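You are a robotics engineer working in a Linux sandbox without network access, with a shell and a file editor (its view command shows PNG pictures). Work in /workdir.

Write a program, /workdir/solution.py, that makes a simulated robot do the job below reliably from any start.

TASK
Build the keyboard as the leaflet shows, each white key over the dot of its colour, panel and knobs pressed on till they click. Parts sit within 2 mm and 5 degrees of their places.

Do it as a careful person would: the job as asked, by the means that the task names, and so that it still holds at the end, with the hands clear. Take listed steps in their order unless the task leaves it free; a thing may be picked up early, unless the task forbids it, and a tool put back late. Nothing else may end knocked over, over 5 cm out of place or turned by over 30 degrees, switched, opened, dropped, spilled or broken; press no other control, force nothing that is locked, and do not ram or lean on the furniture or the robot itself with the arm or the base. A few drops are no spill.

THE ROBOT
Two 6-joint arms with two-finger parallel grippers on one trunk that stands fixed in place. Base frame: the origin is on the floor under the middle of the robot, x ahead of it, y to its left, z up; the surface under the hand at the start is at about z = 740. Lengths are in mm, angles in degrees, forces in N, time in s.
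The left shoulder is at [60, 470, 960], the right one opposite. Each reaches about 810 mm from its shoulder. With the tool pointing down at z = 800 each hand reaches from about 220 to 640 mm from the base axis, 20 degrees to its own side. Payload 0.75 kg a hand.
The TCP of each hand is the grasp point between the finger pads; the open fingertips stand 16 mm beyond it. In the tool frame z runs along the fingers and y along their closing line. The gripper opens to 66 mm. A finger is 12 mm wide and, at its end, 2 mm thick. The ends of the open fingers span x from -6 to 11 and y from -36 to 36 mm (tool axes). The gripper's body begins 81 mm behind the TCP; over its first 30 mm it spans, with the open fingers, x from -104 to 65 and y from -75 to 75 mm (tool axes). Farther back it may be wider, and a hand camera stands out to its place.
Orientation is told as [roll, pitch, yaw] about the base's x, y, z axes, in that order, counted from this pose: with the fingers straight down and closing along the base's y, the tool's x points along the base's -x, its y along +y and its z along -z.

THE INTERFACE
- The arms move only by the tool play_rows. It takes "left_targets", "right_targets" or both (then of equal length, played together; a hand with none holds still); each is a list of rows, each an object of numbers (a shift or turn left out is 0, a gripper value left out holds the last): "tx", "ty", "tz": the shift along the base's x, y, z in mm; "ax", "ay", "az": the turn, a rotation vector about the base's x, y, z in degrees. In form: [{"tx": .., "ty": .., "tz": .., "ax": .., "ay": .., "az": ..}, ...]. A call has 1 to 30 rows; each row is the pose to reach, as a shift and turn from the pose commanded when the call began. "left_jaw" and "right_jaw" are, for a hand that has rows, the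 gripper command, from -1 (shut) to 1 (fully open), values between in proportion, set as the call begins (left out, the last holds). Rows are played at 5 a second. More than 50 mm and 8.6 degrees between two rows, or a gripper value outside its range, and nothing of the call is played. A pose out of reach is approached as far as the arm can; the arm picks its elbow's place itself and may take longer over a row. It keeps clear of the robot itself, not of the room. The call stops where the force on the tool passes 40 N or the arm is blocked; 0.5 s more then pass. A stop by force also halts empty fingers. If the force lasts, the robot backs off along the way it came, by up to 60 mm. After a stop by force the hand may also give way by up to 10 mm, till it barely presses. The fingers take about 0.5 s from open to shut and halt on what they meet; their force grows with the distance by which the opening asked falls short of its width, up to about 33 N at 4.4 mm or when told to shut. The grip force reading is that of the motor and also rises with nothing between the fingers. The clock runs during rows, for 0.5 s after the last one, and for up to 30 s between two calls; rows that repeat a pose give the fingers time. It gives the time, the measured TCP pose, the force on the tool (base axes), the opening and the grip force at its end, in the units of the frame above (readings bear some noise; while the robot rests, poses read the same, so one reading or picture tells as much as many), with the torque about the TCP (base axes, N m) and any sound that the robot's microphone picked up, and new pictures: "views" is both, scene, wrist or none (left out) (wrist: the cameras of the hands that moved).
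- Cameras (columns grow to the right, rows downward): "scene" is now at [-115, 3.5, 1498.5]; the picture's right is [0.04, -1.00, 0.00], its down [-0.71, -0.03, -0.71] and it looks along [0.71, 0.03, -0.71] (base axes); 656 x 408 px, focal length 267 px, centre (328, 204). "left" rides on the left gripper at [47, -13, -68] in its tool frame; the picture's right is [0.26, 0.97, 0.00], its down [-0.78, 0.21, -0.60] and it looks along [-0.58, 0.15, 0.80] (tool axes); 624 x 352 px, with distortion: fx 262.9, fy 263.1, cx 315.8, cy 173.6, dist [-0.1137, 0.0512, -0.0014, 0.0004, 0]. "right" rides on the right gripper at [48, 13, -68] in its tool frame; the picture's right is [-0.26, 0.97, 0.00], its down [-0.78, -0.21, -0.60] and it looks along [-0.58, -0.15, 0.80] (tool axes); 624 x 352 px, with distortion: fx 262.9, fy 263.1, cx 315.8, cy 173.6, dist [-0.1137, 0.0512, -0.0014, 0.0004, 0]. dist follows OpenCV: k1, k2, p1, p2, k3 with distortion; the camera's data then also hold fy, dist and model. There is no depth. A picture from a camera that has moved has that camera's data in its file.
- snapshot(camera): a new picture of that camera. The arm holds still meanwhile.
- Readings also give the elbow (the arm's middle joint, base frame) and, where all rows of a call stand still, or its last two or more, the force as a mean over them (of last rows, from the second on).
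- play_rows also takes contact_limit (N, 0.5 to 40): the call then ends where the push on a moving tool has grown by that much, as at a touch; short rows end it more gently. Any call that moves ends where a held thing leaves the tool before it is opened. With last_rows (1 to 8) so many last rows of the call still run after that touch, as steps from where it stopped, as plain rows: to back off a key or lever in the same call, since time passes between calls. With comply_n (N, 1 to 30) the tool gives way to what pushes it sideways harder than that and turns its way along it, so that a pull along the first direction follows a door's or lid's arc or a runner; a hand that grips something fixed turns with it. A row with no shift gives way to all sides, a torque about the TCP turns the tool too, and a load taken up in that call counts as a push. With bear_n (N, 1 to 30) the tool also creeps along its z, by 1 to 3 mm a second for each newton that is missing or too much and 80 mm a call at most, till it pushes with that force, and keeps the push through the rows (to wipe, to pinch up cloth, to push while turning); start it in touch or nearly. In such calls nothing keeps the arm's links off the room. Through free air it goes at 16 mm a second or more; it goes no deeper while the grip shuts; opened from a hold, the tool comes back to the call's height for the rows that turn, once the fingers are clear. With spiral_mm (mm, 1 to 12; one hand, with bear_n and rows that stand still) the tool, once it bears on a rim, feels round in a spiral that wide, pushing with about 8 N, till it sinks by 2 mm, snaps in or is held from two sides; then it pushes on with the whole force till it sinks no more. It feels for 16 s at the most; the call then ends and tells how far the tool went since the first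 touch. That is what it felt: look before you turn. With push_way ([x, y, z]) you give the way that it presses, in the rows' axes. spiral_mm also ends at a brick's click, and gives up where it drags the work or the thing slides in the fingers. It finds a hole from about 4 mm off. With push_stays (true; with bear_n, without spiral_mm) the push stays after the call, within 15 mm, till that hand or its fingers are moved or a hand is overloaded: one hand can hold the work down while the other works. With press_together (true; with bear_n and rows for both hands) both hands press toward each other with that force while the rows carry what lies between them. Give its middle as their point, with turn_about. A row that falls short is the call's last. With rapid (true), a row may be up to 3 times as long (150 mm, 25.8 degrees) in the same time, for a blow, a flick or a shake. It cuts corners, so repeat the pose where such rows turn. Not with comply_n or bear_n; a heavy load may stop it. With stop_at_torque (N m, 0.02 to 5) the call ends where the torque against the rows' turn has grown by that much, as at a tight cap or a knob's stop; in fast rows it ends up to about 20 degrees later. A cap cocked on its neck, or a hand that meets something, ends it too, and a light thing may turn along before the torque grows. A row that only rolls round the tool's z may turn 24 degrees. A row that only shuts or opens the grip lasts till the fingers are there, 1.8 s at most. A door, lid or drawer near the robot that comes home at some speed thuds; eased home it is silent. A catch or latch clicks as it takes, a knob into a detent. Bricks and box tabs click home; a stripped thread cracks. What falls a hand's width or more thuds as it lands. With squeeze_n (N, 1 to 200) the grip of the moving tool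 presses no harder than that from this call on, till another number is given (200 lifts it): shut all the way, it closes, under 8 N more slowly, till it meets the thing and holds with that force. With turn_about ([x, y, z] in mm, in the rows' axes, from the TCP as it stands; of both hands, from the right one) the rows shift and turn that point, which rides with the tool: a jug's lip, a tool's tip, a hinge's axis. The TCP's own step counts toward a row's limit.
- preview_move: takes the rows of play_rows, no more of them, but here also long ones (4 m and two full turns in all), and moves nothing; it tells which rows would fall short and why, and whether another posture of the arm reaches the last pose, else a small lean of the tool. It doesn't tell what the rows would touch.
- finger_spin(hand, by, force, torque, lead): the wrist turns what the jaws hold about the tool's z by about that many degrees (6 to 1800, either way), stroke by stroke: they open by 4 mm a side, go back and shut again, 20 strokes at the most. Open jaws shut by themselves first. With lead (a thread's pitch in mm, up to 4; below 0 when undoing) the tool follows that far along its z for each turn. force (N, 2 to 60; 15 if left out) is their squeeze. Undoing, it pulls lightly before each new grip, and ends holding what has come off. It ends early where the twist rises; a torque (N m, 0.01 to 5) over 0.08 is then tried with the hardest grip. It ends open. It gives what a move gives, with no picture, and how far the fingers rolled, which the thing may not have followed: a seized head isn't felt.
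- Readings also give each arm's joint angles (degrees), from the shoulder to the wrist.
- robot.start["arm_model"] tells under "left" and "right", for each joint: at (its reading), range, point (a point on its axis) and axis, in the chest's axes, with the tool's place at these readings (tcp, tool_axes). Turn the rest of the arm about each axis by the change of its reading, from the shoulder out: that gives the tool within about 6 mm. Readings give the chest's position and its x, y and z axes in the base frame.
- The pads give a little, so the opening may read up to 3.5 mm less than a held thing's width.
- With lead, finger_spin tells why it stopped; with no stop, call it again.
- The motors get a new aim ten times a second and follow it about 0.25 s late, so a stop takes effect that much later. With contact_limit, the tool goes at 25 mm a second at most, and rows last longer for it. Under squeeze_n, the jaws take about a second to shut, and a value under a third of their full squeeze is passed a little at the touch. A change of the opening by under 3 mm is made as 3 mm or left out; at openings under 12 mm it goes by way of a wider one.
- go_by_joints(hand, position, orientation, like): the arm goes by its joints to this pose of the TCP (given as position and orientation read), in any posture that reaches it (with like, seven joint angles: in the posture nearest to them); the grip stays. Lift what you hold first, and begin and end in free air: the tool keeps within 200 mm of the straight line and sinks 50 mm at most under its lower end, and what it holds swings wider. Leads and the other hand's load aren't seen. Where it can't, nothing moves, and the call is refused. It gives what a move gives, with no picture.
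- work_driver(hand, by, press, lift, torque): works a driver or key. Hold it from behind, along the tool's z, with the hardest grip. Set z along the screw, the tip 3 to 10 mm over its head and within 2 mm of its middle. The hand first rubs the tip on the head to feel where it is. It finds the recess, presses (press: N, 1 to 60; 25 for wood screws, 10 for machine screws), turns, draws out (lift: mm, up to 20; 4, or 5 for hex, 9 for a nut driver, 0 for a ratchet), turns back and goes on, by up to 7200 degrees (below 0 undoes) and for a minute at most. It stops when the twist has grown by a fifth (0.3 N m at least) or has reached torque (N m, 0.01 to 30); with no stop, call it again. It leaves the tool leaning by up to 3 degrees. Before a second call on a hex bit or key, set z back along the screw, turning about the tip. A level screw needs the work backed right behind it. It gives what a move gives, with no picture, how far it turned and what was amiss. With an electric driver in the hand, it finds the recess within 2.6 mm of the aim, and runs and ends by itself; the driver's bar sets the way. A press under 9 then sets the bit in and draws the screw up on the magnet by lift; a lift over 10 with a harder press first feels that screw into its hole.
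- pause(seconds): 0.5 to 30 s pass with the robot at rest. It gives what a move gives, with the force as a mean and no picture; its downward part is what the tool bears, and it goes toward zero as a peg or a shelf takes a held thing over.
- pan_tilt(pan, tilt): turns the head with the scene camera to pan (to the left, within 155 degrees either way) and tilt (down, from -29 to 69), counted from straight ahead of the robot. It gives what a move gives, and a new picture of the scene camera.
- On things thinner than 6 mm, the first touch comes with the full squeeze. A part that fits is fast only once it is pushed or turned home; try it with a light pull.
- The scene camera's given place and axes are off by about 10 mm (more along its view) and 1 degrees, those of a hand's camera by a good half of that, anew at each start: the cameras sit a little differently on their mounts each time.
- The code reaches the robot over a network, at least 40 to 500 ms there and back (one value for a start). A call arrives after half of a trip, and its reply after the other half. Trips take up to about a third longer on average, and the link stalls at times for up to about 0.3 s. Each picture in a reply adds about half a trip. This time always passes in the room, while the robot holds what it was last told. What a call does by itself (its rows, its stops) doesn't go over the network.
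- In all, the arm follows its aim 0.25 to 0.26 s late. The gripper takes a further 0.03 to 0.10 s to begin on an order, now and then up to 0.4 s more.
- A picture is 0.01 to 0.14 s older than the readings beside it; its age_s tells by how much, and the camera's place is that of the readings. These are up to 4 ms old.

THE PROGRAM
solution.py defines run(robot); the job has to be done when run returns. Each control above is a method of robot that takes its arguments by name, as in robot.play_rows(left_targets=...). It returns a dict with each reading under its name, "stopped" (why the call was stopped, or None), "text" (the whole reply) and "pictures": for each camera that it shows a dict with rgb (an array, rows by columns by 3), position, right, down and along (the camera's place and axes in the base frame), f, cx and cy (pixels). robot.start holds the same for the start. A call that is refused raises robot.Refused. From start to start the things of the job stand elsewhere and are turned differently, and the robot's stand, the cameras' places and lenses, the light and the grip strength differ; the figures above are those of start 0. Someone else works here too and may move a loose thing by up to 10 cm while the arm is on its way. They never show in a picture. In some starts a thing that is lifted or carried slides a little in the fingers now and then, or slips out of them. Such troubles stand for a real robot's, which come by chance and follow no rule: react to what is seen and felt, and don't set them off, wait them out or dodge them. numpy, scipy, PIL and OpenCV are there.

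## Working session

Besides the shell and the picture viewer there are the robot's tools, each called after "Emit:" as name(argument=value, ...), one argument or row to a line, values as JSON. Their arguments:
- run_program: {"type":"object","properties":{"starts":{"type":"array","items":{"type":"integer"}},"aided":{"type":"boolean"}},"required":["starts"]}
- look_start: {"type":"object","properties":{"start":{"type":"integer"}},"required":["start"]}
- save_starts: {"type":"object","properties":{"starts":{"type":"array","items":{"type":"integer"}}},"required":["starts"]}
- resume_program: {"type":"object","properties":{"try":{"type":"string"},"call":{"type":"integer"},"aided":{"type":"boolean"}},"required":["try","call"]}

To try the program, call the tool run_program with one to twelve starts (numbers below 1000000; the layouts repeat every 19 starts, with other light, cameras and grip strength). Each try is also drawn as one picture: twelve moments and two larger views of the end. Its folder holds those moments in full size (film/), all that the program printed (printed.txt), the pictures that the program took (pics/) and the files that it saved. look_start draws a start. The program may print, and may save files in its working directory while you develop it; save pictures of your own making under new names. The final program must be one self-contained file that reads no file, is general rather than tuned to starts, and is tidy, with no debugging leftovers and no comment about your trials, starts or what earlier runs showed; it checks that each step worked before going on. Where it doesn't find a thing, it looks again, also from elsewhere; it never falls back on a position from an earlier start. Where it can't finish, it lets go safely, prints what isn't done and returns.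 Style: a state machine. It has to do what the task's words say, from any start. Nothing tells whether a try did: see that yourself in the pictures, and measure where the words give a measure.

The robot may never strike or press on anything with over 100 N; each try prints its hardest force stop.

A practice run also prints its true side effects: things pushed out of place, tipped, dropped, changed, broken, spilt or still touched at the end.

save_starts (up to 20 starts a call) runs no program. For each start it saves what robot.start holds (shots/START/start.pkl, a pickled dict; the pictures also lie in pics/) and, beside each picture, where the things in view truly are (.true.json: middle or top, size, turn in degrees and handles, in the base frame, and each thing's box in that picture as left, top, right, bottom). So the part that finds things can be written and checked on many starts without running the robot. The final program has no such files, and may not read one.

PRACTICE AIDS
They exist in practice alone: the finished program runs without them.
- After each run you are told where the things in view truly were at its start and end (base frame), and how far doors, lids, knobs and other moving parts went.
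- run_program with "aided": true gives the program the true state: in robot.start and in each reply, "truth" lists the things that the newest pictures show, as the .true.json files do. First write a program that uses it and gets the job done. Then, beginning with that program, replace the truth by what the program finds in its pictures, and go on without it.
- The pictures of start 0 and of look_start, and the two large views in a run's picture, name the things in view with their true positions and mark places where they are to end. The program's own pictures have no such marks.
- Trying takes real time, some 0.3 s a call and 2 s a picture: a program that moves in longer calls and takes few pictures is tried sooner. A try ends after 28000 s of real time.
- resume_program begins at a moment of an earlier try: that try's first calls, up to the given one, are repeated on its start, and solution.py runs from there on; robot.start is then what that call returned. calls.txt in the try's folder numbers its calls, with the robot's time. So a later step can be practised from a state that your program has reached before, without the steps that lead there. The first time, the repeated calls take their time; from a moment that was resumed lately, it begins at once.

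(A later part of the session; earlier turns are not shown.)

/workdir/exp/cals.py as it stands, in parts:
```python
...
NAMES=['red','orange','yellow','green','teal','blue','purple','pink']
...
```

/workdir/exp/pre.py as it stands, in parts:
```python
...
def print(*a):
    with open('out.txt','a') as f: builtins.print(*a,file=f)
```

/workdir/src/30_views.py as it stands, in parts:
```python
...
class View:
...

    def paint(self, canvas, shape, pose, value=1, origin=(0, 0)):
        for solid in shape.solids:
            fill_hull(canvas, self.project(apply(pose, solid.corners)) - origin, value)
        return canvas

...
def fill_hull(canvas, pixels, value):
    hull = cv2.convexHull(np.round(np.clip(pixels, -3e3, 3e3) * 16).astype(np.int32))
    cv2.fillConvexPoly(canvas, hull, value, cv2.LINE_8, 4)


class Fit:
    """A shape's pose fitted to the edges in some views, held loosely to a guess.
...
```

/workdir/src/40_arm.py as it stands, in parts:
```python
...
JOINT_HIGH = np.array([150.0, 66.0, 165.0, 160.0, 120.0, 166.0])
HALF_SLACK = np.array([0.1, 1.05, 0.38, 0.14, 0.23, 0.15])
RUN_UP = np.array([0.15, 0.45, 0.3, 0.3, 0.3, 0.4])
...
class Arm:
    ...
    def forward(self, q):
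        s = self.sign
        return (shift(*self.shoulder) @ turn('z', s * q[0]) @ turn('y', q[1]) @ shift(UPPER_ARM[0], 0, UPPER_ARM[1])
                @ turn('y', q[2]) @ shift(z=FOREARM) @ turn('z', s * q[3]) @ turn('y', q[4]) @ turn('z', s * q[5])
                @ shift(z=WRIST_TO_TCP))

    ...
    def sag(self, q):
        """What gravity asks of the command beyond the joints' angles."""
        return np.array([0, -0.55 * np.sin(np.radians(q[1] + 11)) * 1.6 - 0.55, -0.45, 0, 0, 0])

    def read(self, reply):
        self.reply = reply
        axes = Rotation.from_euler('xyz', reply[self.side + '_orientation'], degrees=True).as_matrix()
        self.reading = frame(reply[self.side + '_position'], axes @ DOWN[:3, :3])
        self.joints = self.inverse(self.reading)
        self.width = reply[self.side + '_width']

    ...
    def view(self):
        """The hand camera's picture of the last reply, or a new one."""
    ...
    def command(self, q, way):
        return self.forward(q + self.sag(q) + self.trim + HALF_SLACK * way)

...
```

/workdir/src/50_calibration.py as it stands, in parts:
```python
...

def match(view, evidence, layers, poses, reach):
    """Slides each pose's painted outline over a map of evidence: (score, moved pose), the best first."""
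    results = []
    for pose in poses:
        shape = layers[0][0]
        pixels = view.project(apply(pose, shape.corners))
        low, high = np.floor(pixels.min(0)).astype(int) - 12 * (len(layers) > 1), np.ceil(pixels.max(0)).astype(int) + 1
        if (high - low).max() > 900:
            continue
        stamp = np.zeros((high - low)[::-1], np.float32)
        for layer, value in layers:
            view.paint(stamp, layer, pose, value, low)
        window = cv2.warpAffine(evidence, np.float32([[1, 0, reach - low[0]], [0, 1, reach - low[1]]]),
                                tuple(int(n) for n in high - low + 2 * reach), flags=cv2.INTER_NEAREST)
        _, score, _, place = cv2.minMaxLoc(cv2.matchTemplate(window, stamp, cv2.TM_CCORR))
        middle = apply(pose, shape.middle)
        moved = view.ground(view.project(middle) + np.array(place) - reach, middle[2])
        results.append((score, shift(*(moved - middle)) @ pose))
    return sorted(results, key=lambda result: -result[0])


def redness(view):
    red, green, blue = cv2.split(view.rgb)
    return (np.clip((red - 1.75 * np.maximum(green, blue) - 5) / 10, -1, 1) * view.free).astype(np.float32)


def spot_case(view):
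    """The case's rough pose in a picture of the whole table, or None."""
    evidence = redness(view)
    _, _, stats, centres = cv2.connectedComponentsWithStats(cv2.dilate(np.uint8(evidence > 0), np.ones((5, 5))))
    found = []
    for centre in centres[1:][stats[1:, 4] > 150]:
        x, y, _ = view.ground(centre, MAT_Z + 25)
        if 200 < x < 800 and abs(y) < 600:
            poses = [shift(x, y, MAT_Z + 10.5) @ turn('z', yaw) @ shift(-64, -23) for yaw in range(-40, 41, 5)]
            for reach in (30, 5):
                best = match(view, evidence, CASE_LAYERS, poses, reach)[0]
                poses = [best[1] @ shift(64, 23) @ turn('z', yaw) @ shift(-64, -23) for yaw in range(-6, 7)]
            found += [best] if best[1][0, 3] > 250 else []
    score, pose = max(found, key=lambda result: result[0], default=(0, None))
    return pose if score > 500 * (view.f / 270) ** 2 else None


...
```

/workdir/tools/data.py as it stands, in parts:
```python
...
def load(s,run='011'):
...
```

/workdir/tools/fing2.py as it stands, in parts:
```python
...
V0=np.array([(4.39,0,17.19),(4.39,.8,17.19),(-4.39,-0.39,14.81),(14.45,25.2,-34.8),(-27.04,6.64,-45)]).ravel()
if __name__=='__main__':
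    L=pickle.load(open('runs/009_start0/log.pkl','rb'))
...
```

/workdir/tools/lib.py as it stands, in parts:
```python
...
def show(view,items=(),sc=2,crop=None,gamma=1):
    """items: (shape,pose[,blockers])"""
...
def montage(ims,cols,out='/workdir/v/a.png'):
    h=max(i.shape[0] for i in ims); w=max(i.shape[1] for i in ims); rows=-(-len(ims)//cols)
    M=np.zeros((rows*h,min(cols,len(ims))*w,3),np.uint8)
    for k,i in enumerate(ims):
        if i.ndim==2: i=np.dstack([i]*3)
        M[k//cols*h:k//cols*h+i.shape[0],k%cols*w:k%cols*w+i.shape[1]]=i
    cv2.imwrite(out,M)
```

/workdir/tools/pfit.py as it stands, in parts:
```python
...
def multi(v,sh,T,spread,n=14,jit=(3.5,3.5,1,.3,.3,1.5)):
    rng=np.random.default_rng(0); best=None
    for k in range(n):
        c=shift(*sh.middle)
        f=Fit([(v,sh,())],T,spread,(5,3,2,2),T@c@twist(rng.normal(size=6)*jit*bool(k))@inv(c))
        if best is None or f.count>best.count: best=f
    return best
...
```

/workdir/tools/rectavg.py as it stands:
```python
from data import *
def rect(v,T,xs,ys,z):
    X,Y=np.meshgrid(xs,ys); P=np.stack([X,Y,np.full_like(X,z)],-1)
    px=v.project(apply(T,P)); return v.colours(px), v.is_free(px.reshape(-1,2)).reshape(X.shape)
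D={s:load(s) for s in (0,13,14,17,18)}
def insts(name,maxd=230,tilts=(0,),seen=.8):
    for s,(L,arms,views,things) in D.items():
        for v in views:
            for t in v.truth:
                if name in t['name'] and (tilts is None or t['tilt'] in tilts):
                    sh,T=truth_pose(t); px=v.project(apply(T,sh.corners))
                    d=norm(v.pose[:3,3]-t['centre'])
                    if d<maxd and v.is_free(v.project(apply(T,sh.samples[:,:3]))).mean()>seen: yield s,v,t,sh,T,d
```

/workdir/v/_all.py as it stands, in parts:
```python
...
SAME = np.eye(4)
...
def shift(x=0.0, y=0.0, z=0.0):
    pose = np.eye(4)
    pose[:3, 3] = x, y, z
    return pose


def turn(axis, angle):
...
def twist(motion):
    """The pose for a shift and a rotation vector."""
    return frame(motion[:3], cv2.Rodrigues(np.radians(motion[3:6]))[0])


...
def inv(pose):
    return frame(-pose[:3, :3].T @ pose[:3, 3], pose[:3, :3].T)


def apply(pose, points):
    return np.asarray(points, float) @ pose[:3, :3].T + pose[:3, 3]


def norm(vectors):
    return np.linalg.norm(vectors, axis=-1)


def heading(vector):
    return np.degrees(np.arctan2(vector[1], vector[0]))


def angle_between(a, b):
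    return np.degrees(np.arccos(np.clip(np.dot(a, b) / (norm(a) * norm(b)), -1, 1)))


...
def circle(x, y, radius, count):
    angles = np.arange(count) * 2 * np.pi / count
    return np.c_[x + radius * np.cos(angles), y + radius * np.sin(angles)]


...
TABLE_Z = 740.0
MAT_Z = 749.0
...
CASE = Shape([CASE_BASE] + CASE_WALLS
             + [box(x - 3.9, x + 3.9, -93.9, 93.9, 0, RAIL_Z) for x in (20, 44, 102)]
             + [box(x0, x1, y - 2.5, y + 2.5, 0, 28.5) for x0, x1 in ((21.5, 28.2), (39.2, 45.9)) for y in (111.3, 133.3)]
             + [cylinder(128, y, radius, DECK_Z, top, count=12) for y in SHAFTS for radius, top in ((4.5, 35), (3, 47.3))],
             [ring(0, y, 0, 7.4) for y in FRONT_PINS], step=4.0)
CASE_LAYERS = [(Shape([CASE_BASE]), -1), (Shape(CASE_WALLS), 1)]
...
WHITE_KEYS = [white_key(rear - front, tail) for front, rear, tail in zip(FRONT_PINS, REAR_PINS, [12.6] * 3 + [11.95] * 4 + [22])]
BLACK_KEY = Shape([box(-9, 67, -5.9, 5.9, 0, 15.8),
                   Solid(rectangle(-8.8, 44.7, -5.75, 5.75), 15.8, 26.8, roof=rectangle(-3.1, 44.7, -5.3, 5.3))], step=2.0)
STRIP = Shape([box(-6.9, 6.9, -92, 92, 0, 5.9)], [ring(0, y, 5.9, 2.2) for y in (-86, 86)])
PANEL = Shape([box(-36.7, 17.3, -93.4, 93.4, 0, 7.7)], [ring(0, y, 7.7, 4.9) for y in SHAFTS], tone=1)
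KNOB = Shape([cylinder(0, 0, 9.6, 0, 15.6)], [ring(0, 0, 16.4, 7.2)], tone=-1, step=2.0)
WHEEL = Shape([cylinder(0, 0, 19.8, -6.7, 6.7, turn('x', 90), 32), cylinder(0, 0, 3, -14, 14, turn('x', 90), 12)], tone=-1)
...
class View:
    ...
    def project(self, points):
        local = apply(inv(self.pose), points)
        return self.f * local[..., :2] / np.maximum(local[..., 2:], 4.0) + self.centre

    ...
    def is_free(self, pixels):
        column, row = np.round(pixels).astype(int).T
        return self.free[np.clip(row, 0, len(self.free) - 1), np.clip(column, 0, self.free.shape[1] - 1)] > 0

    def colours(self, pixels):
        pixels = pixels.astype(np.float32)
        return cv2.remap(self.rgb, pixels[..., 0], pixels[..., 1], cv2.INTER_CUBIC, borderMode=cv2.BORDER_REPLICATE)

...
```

```bash
cd /workdir/tools && cat > t.py <<'E'
from pfit import *
rows=[]
for s in D:
    for m in D[s][0]['moves']:
        if np.abs(m['path'][-1]-m['before']).max()>3:
            P=np.r_[[m['before']],m['path']]; ok=np.zeros(6,bool)
            for j in range(6):
                d=np.diff(P[:,j])[::-1]*m['way'][j]; n=np.argmax(np.r_[d,-1]<-0.01); ok[j]=d[:n].sum()>1.5
            rows.append((m['after'],m['aim']-m['after'],m['way'],ok))
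q,y,w,ok=(np.array(c) for c in zip(*rows)); S=lambda a:np.sin(np.radians(a))
for j,A in ((1,np.c_[S(q[:,1]),w[:,1],q[:,0]*0+1]),(1,np.c_[S(q[:,1]),w[:,1],w[:,1]*S(q[:,1]),q[:,0]*0+1]),(2,np.c_[S(q[:,1]+q[:,2]),w[:,2]])):
    k=ok[:,j]; x=np.linalg.lstsq(A[k],y[k,j],rcond=None)[0]; print(j,x,(y[k,j]-A[k]@x).std())
for i,n in enumerate(NAMES):
    out=[]
    for s,v,t,sh,T,d in insts(n,420,(0,)):
        f=multi(v,sh,shift(*{0:(2,-2),13:(9.6,3.7),14:(6,.7),17:(-2.4,1.3),18:(1.7,-.2)}[s])@T,(5,5,1,.3,.3,3),4)
        if f.share<.8: continue
        a=v.project(apply(f.pose,np.c_[circle(-18.1,0,5.8,16),np.full(16,15.7)])); b=v.project(apply(f.pose,np.c_[circle(0,0,6,16),np.full(16,15.7)]))
        if not v.is_free(a).all(): continue
        out.append(np.log(np.median(v.colours(b[None])[0],0)/np.median(v.colours(a[None])[0],0)))
    out=np.array(out); m=np.median(out,0); ang=[angle_between(o,m) for o in out]
    print(n,len(out),m,'angle max',np.max(ang).round(),'norm',norm(out).min().round(2),norm(out).max().round(2))
E
python3 t.py
```

```text
1 [-0.92  1.04 -0.85] 0.26071384439943857
1 [-0.94  0.83  0.59 -0.97] 0.20849983113920986
2 [-0.53  0.34] 0.31816613645731284
red 12 [0.28 1.18 1.29] angle max 6.0 norm 1.49 2.24
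orange 15 [0.06 0.49 0.95] angle max 5.0 norm 0.69 1.35
yellow 13 [0.03 0.12 0.75] angle max 8.0 norm 0.65 1.41
green 29 [0.87 0.49 0.89] angle max 7.0 norm 0.81 1.76
teal 12 [1.07 0.4  0.42] angle max 7.0 norm 0.65 1.56
blue 27 [1.02 0.79 0.38] angle max 10.0 norm 0.87 1.73
purple 15 [0.63 0.97 0.43] angle max 6.0 norm 0.8 1.6
pink 9 [0.   0.23 0.17] angle max 9.0 norm 0.24 0.5
```

```bash
cd /workdir && python3 - <<'E'
s=open('src/40_arm.py').read()
s=s.replace("return np.array([0, -0.55 * np.sin(np.radians(q[1] + 11)) * 1.6 - 0.55, -0.45, 0, 0, 0])",
"return np.array([0, -0.94 * np.sin(np.radians(q[1])) - 0.97, -0.53 * np.sin(np.radians(q[1] + q[2])), 0, 0.08, 0])")
s=s.replace("HALF_SLACK = np.array([0.1, 1.05, 0.38, 0.14, 0.23, 0.15])","HALF_SLACK = np.array([0.13, 0.83, 0.35, 0.11, 0.18, 0.17])")
s=s.replace("        return self.forward(q + self.sag(q) + self.trim + HALF_SLACK * way)","""        slack = HALF_SLACK + (0, 0.59 * np.sin(np.radians(max(q[1], 0))), 0, 0, 0, 0)
        return self.forward(q + self.sag(q) + self.trim + slack * way)""")
open('src/40_arm.py','w').write(s)

s=open('src/30_views.py').read()
s=s.replace('''    def paint(self, canvas, shape, pose, value=1, origin=(0, 0)):
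        for solid in shape.solids:
            fill_hull(canvas, self.project(apply(pose, solid.corners)) - origin, value)
''','''    def paint(self, canvas, shape, pose, value=1, origin=(0, 0), top_only=False):
        for solid in shape.solids:
            corners = solid.corners
            if top_only:
                face = np.argmax(solid.normals @ pose[2, :3])
                corners = corners[corners @ solid.normals[face] > solid.offsets[face] - 0.1]
            fill_hull(canvas, self.project(apply(pose, corners)) - origin, value)
''')
open('src/30_views.py','w').write(s)

s=open('src/50_calibration.py').read()
a=s.index("def match");b=s.index("def redness")
s=s[:a]+s[b:]
s=s.replace("match(view, evidence, CASE_LAYERS, poses, reach)","match(view, evidence, CASE_LAYERS, poses, reach, margin=12)")
open('src/50_calibration.py','w').write(s)
open('src/30_views.py','a').write('''def match(view, evidence, layers, poses, reach, margin=2, top_only=False):
    """Slides each pose's painted outline over a map of evidence: (score, moved pose), the best first."""
    results, shape = [], layers[0][0]
    for pose in poses:
        pixels = view.project(apply(pose, shape.corners))
        low, high = np.floor(pixels.min(0)).astype(int) - margin, np.ceil(pixels.max(0)).astype(int) + margin
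        if (high - low).max() > 900:
            continue
        stamp = np.zeros((high - low)[::-1], np.float32)
        for layer, value in layers:
            view.paint(stamp, layer, pose, value, low, top_only)
        window = cv2.warpAffine(evidence, np.float32([[1, 0, reach - low[0]], [0, 1, reach - low[1]]]),
                                tuple(int(n) for n in high - low + 2 * reach), flags=cv2.INTER_NEAREST)
        _, score, _, place = cv2.minMaxLoc(cv2.matchTemplate(window, stamp, cv2.TM_CCORR))
        middle = apply(pose, shape.middle)
        moved = view.ground(view.project(middle) + np.array(place) - reach, middle[2])
        results.append((score, shift(*(moved - middle)) @ pose))
    return sorted(results, key=lambda result: -result[0])


def best_fit(sights, guess, spread, scatter, tries, windows=(5, 3, 2, 2)):
    """The best of several fits that begin scattered about the guess."""
    random, middle = np.random.default_rng(0), shift(*sights[0][1].middle)
    starts = [guess @ middle @ twist(random.normal(size=6) * scatter * bool(k)) @ inv(middle) for k in range(tries)]
    return max((Fit(sights, guess, spread, windows, start) for start in starts), key=lambda fit: fit.count * fit.share)


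''')
E
cat > src/60_finding.py <<'E'
# ---------------------------------------------------------------- finding the loose parts

# How much of the red, green and blue light each key's dot takes away.
DOTS = [(0.28, 1.18, 1.29), (0.06, 0.49, 0.95), (0.03, 0.14, 0.85), (0.87, 0.49, 0.89),
        (1.07, 0.40, 0.42), (1.02, 0.79, 0.38), (0.63, 0.97, 0.43), (0.01, 0.26, 0.19)]
ROLLS = {'level': [SAME], 'tipped': [turn('x', roll) for roll in (25, -25, 90, -90, 180)]}


class Thing:
    """A part that was seen. `sure` is false for a white key whose dot has not been read."""

    def __init__(self, shape, pose, quality, sure=True):
        self.shape, self.pose, self.quality, self.sure = shape, pose, quality, sure
        self.held = None

    @property
    def middle(self):
        return apply(self.pose, self.shape.middle)

    @property
    def bottom(self):
        return apply(self.pose, self.shape.corners)[:, 2].min()


def resting(shape, axes, x, y, floor):
    """The pose with these axes whose middle is over a point and whose lowest corner is on a floor."""
    middle = apply(axes, shape.middle)
    return shift(x - middle[0], y - middle[1], floor - apply(axes, shape.corners)[:, 2].min()) @ axes


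def dot_mismatch(view, shape, pose):
    """How unlike its own dot the colour at a white key's dot is (under 1: like it), or None if it isn't in sight."""
    dot, plain = (view.project(apply(pose, np.c_[circle(x, 0, 5.8, 16), np.full(16, 15.7)])) for x in (-18.1, 1.0))
    ray = apply(inv(pose), view.pose[:3, 3]) - (-18.1, 0, 15.7)
    if view.is_free(dot).mean() < 0.7 or ray[2] < 0.35 * norm(ray):
        return None
    white, colour = (np.median(view.colours(pixels[None])[0], 0) for pixels in (plain, dot[view.is_free(dot)]))
    taken, own = np.log(np.maximum(white, 1) / np.maximum(colour, 1)) + 1e-6, DOTS[WHITE_KEYS.index(shape)]
    return max(angle_between(taken, own) / 14, abs(np.log(norm(taken) / norm(own))) / 0.75)


class Search:
    """Finds parts in one view: light and dark patches are matched with outlines, then fitted edge by edge."""

    def __init__(self, view, known):
        self.view, self.known = view, list(known)
        self.scale = view.f / norm(view.ground(view.centre - (0, 50), MAT_Z) - view.pose[:3, 3])
        self.open = view.free.copy()
        for shape, pose in self.known:
            self.cover(shape, pose)
        self.light = self.contrast(view.rgb[..., 1:].mean(2), cv2.MORPH_OPEN, 0.12, 0.25)
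        self.dark = self.contrast(view.rgb.max(2), cv2.MORPH_CLOSE, -0.22, -0.5)

    def cover(self, shape, pose):
        self.open[cv2.dilate(self.view.paint(np.zeros_like(self.open), shape, pose), np.ones((3, 3))) > 0] = 0

    def contrast(self, level, operation, least, full):
        level = np.log(np.maximum(cv2.GaussianBlur(level, (0, 0), 0.6), 8))
        usual = np.median(level[self.open > 0]) if self.open.any() else 0
        level = np.where(self.open > 0, level, usual).astype(np.float32)
        ground = cv2.morphologyEx(cv2.blur(level, (5, 5)), operation, np.ones((int(35 * self.scale) * 2 + 1,) * 2))
        ground = np.maximum(ground, usual - 0.1) if full > 0 else np.minimum(ground, usual + 0.1)
        return np.clip((level - ground - least) / (full - least), -1, 1).astype(np.float32)

    def patches(self, evidence, height):
        """The places of the patches that nothing known explains, the largest first."""
        solid = cv2.morphologyEx(np.uint8(evidence > 0) * self.open, cv2.MORPH_OPEN, np.ones((int(2 * self.scale) + 2,) * 2))
        count, labels, stats, centres = cv2.connectedComponentsWithStats(solid)
        for k in sorted(range(1, count), key=lambda k: -stats[k, 4]):
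            pixels = np.argwhere(labels == k)[:, ::-1]
            pixel = pixels[np.argmin(norm(pixels - centres[k]))]
            place = self.view.ground(pixel, height)
            away = place - self.view.pose[:3, 3]
            area = stats[k, 4] * (away @ self.view.pose[:3, 2]) ** 3 / self.view.f ** 2 / -away[2]
            if area > 90 and norm(away[:2]) < -1.15 * away[2]:
                yield place, area, pixel

    def outlines(self, shape, poses, reach):
        light = shape in WHITE_KEYS or shape in (STRIP, PANEL)
        evidence = (self.light if light else self.dark) * self.open
        return match(self.view, evidence, [(shape, 1)], poses, int(reach * self.scale) + 1, top_only=light)

    def bearing(self, shape, place, floor, yaws, reach):
        """The best level outline near a place: its score, middle and heading."""
        poses = [resting(shape, turn('z', yaw), *place[:2], floor) for yaw in yaws]
        score, pose = max(self.outlines(shape, poses, reach), key=lambda result: result[0], default=(0, SAME))
        return score, apply(pose, shape.middle), heading(pose[:3, 0])

    def fit(self, shape, pose, tries=3):
        """The thing that a guess leads to, with the share of its edges found as its quality."""
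        spread = (8, 8, 8, 1, 1, 0.01) if shape is KNOB else (8, 8, 8, 4, 0.01, 6) if shape is WHEEL else (8, 8, 8, 8, 5, 5)
        fit = best_fit([(self.view, shape, self.known)], pose, spread, (3, 1.5, 3, 2, 2, 1.5) * (np.array(spread) > 1), tries, (6, 4, 2.5, 2))
        pixels = self.view.project(apply(fit.pose, shape.samples[:, :3]))
        seen = self.view.is_free(pixels).mean()
        thing = Thing(shape, fit.pose, fit.share * min(1, seen + 0.15) ** 1.5)
        if shape in WHITE_KEYS:
            mismatch = dot_mismatch(self.view, shape, fit.pose)
            thing.sure = mismatch is not None and mismatch < 1
            thing.quality *= 1 - 0.05 * mismatch if thing.sure else 0.9 if mismatch is None else 0.5
        if thing.bottom < TABLE_Z - 12:
            thing.quality = 0
        return thing

    def try_shapes(self, shapes, middle, yaws, floor, enough):
        """Tries shapes level first, then tipped, and gives the best thing."""
        things = []
        for rolls in ROLLS.values():
            guesses = []
            for shape, roll, back in itertools.product(shapes, rolls, (0, 180)):
                poses = [resting(shape, turn('z', yaw + back) @ roll, *middle[:2], floor) for yaw in yaws]
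                for score, pose in self.outlines(shape, poses, 12)[:1]:
                    mismatch = dot_mismatch(self.view, shape, pose) if shape in WHITE_KEYS else None
                    guesses.append((score * (1 if mismatch is None else 1.5 if mismatch < 1.3 else 0.8), shape, pose))
            guesses.sort(key=lambda guess: -guess[0])
            things += [self.fit(shape, pose) for _, shape, pose in guesses[:3 * len(rolls)]]
            things.sort(key=lambda thing: -thing.quality)
            if things and things[0].quality > enough:
                break
        return things[:1]

    def explain_light(self, place, area, shapes):
        things = []
        whites = [shape for shape in shapes if shape in WHITE_KEYS]
        if KNOB in shapes and area < 330:
            things.append(self.fit(KNOB, resting(KNOB, SAME, *self.view.ground(self.view.project(place), MAT_Z + 14)[:2], MAT_Z - 2)))
        if whites and area > 300:
            score, middle, yaw = self.bearing(WHITE_KEYS[1], place, MAT_Z - 3, range(0, 360, 7), 40)
            if score > 250 * self.scale ** 2:
                things += self.try_shapes(whites, middle, yaw + np.arange(-4, 4.1, 2), MAT_Z - 3, 0.7)
        for shape, least in ((STRIP, 300), (PANEL, 2500)):
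            if shape in shapes and area > least and not any(thing.quality > 0.7 for thing in things):
                score, middle, yaw = self.bearing(shape, place, MAT_Z + 5, range(0, 180, 5), 60)
                if score > least * self.scale ** 2:
                    things += self.try_shapes([shape], middle, yaw + np.arange(-3, 3.1, 1), MAT_Z + 5, 0.6)
        return things

    def explain_dark(self, place, area, shapes):
        things = []
        if BLACK_KEY in shapes and area > 200:
            score, middle, yaw = self.bearing(BLACK_KEY, place, MAT_Z - 3, range(0, 360, 10), 25)
            if score > 100 * self.scale ** 2:
                things += self.try_shapes([BLACK_KEY], middle, yaw + np.arange(-6, 6.1, 3), MAT_Z - 3, 0.6)
        if WHEEL in shapes and 300 < area < 3000:
            score, middle, yaw = self.bearing(WHEEL, place, MAT_Z + 2, range(0, 180, 10), 15)
            things += self.try_shapes([WHEEL], middle, yaw + np.arange(-6, 6.1, 3), MAT_Z + 2, 0.5)
        return things

    def find(self, shapes, wanted=lambda place: True):
        """The things of these shapes at the places that are wanted."""
        found = []
        for evidence, explain in ((self.light, self.explain_light), (self.dark, self.explain_dark)):
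            tried = []
            while len(tried) < 25:
                patch = next((patch for patch in self.patches(evidence, MAT_Z + 13)
                              if wanted(patch[0]) and all(norm(patch[0] - old) > 3 for old in tried)), None)
                if patch is None:
                    break
                tried.append(patch[0])
                best = max(explain(*patch[:2], shapes), key=lambda thing: thing.quality, default=None)
                if best is not None and best.quality > 0.45:
                    found.append(best)
                    self.known.append((best.shape, best.pose))
                    self.cover(best.shape, best.pose)
        return found


E
cd tools; cat > det.py <<'E'
from data import *
GAUGE={0:(2,-2),13:(9.6,3.7),14:(6,.7),17:(-2.4,1.3),18:(1.7,-.2)}
ALL=WHITE_KEYS+[BLACK_KEY,STRIP,PANEL,WHEEL,KNOB]; NM=NAMES+['black','contact','control','modul','knob']
def name(sh): return NM[ALL.index(sh)]
if __name__=='__main__':
  for s in map(int,sys.argv[1].split(',')):
    L,arms,views,things=load(s); case=L['cal']['case']; ims=[]
    def wanted(p):
        x,y,_=apply(inv(case),p); return -165<x<255 and abs(y)<600
    for k,v in enumerate(views):
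        if v.tag!='survey': continue
        t0=time.time(); S=Search(v,[(CASE,case)]); F=S.find(ALL,wanted); out=[]
        for f in F:
            c=[t for t in things if name(f.shape) in t['name']]
            e=min([f.middle-np.array(t['centre'])-(*GAUGE[s],0) for t in c],key=norm,default=f.middle*0)
            out.append(f"{name(f.shape)}{'' if f.sure else '?'} {f.quality:.2f}"+(f" !{np.round(e)}" if norm(e)>5 else '')+(f" T{angle_between(f.pose[:3,2],(0,0,1)):.0f}" if f.pose[2,2]<.99 else ''))
        print(s,k,round(time.time()-t0,1),'; '.join(out))
        ims.append(show(v,[(f.shape,f.pose) for f in F],sc=.9))
        if len(sys.argv)>2: ims[-1]=np.uint8(np.dstack([S.dark*S.open,S.light*S.open,S.light*S.open])*127+128)
    montage(ims,3)
E
python3 det.py 13
```

```text
13 8 32.1 pink? 0.66 ![-104.  514.   58.] T176; contact 0.46 ![-308.  552.   26.] T167; red 0.97; contact 0.72 ![-233.  472.   11.] T27; pink? 0.69 ![-101.  564.   42.] T173; teal? 0.83 T179; orange? 0.52 ![-74. 273.  -5.] T102; control 0.67 ![ 6. 37. -8.]; black 0.86; black 0.56 ![-69. -75.   7.] T166; black 0.58 ![-67. -85.   1.] T82
13 9 31.0 contact 0.55 ![-309.  545.   31.] T165; control 0.80 ![-58.  64.  41.] T28; teal? 0.88 T177; black 0.62; black 0.81 ![-23.  40. -13.] T10; black 0.64 ![-19.  -4.  24.] T8; black 0.91 T11; modul 0.49 ![-194.  584.    9.]; black 0.54 ![-49. -88.   1.] T11; modul 0.52 ![-214.  573.  -17.] T83; black 0.46 ![ 18. 153.  -8.] T25; modul 0.53 ![-119.  778.    7.] T172; black 0.62 ![ -7.   4. -11.] T104; black 0.79 ![ 1. -3. -9.] T17
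13 10 28.5 black 0.71 T9; black 0.52 ![ 99. -28.   8.] T79; black 0.47 ![  1. -77.  -1.] T50; black 0.50 ![  3. -21.  -8.] T177; black 0.46 ![ 67.  82. -16.] T33; black 0.68
13 11 25.4 control 0.76 ![ -1. -13.  -3.]; contact 0.68 ![ 24. 342.  34.] T27; black 0.82 T9; black 0.79; black 0.61; black 0.80 ![-58. -64.  27.] T32
13 12 21.2 yellow? 0.65 ![ 57. 287.  -8.] T173; yellow? 0.74; pink? 0.52 ![-112.  312.    5.] T92; black 0.75 ![-34.  79.   8.] T26; black 0.82 ![-32. -12.   5.] T26; black 0.71; black 0.84 ![ -35. -112.   10.] T25; black 0.57 ![-16.  35. -12.] T106; black 0.53 ![  32. -119.   37.] T43; black 0.89 ![-34. -42.   7.] T26
13 28 14.2 yellow 0.95; contact 0.53 ![-203. -151.  -12.] T151; blue 0.91 ![ 2. -3. -5.] T9; orange 0.98; knob 0.72; knob 0.57; black 0.79 ![ -20. -185.  -15.] T12; black 0.84 ![ -20. -246.  -16.] T11
13 29 14.4 blue 0.83; orange? 0.74; pink? 0.88 T90; green? 0.51 T174; knob 0.78; knob 0.64; black 0.84 ![  55. -519.   37.] T12
13 30 15.8 green 0.94; knob 0.79; black 0.46 ![ 194. -728.  -11.] T175; black 0.48 ![ 124. -354.   -4.] T17
13 31 20.7 yellow? 0.72 ![ 268. -215.   -8.] T100; green 0.95; contact 0.69 ![34. 44. 90.] T93; red? 0.72 ![ 223. -559.   -3.] T101; black 0.45 ![ 121. -355.  -12.] T81; black 0.78 ![  97. -469.   16.] T39; black 0.55 ![  97. -385.   -3.] T37; black 0.60 ![  96. -385.   -2.] T39; black 0.52 ![  89. -530.   -5.] T81
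13 32 17.5 blue 0.88; contact 0.46 ![-348.   10.   34.] T28; control 0.52 ![-216. -573.    0.] T176; contact 0.53 ![-347.   30.   31.] T26; contact 0.53 ![-347.   29.   30.] T25; yellow 0.94; orange 0.93
```

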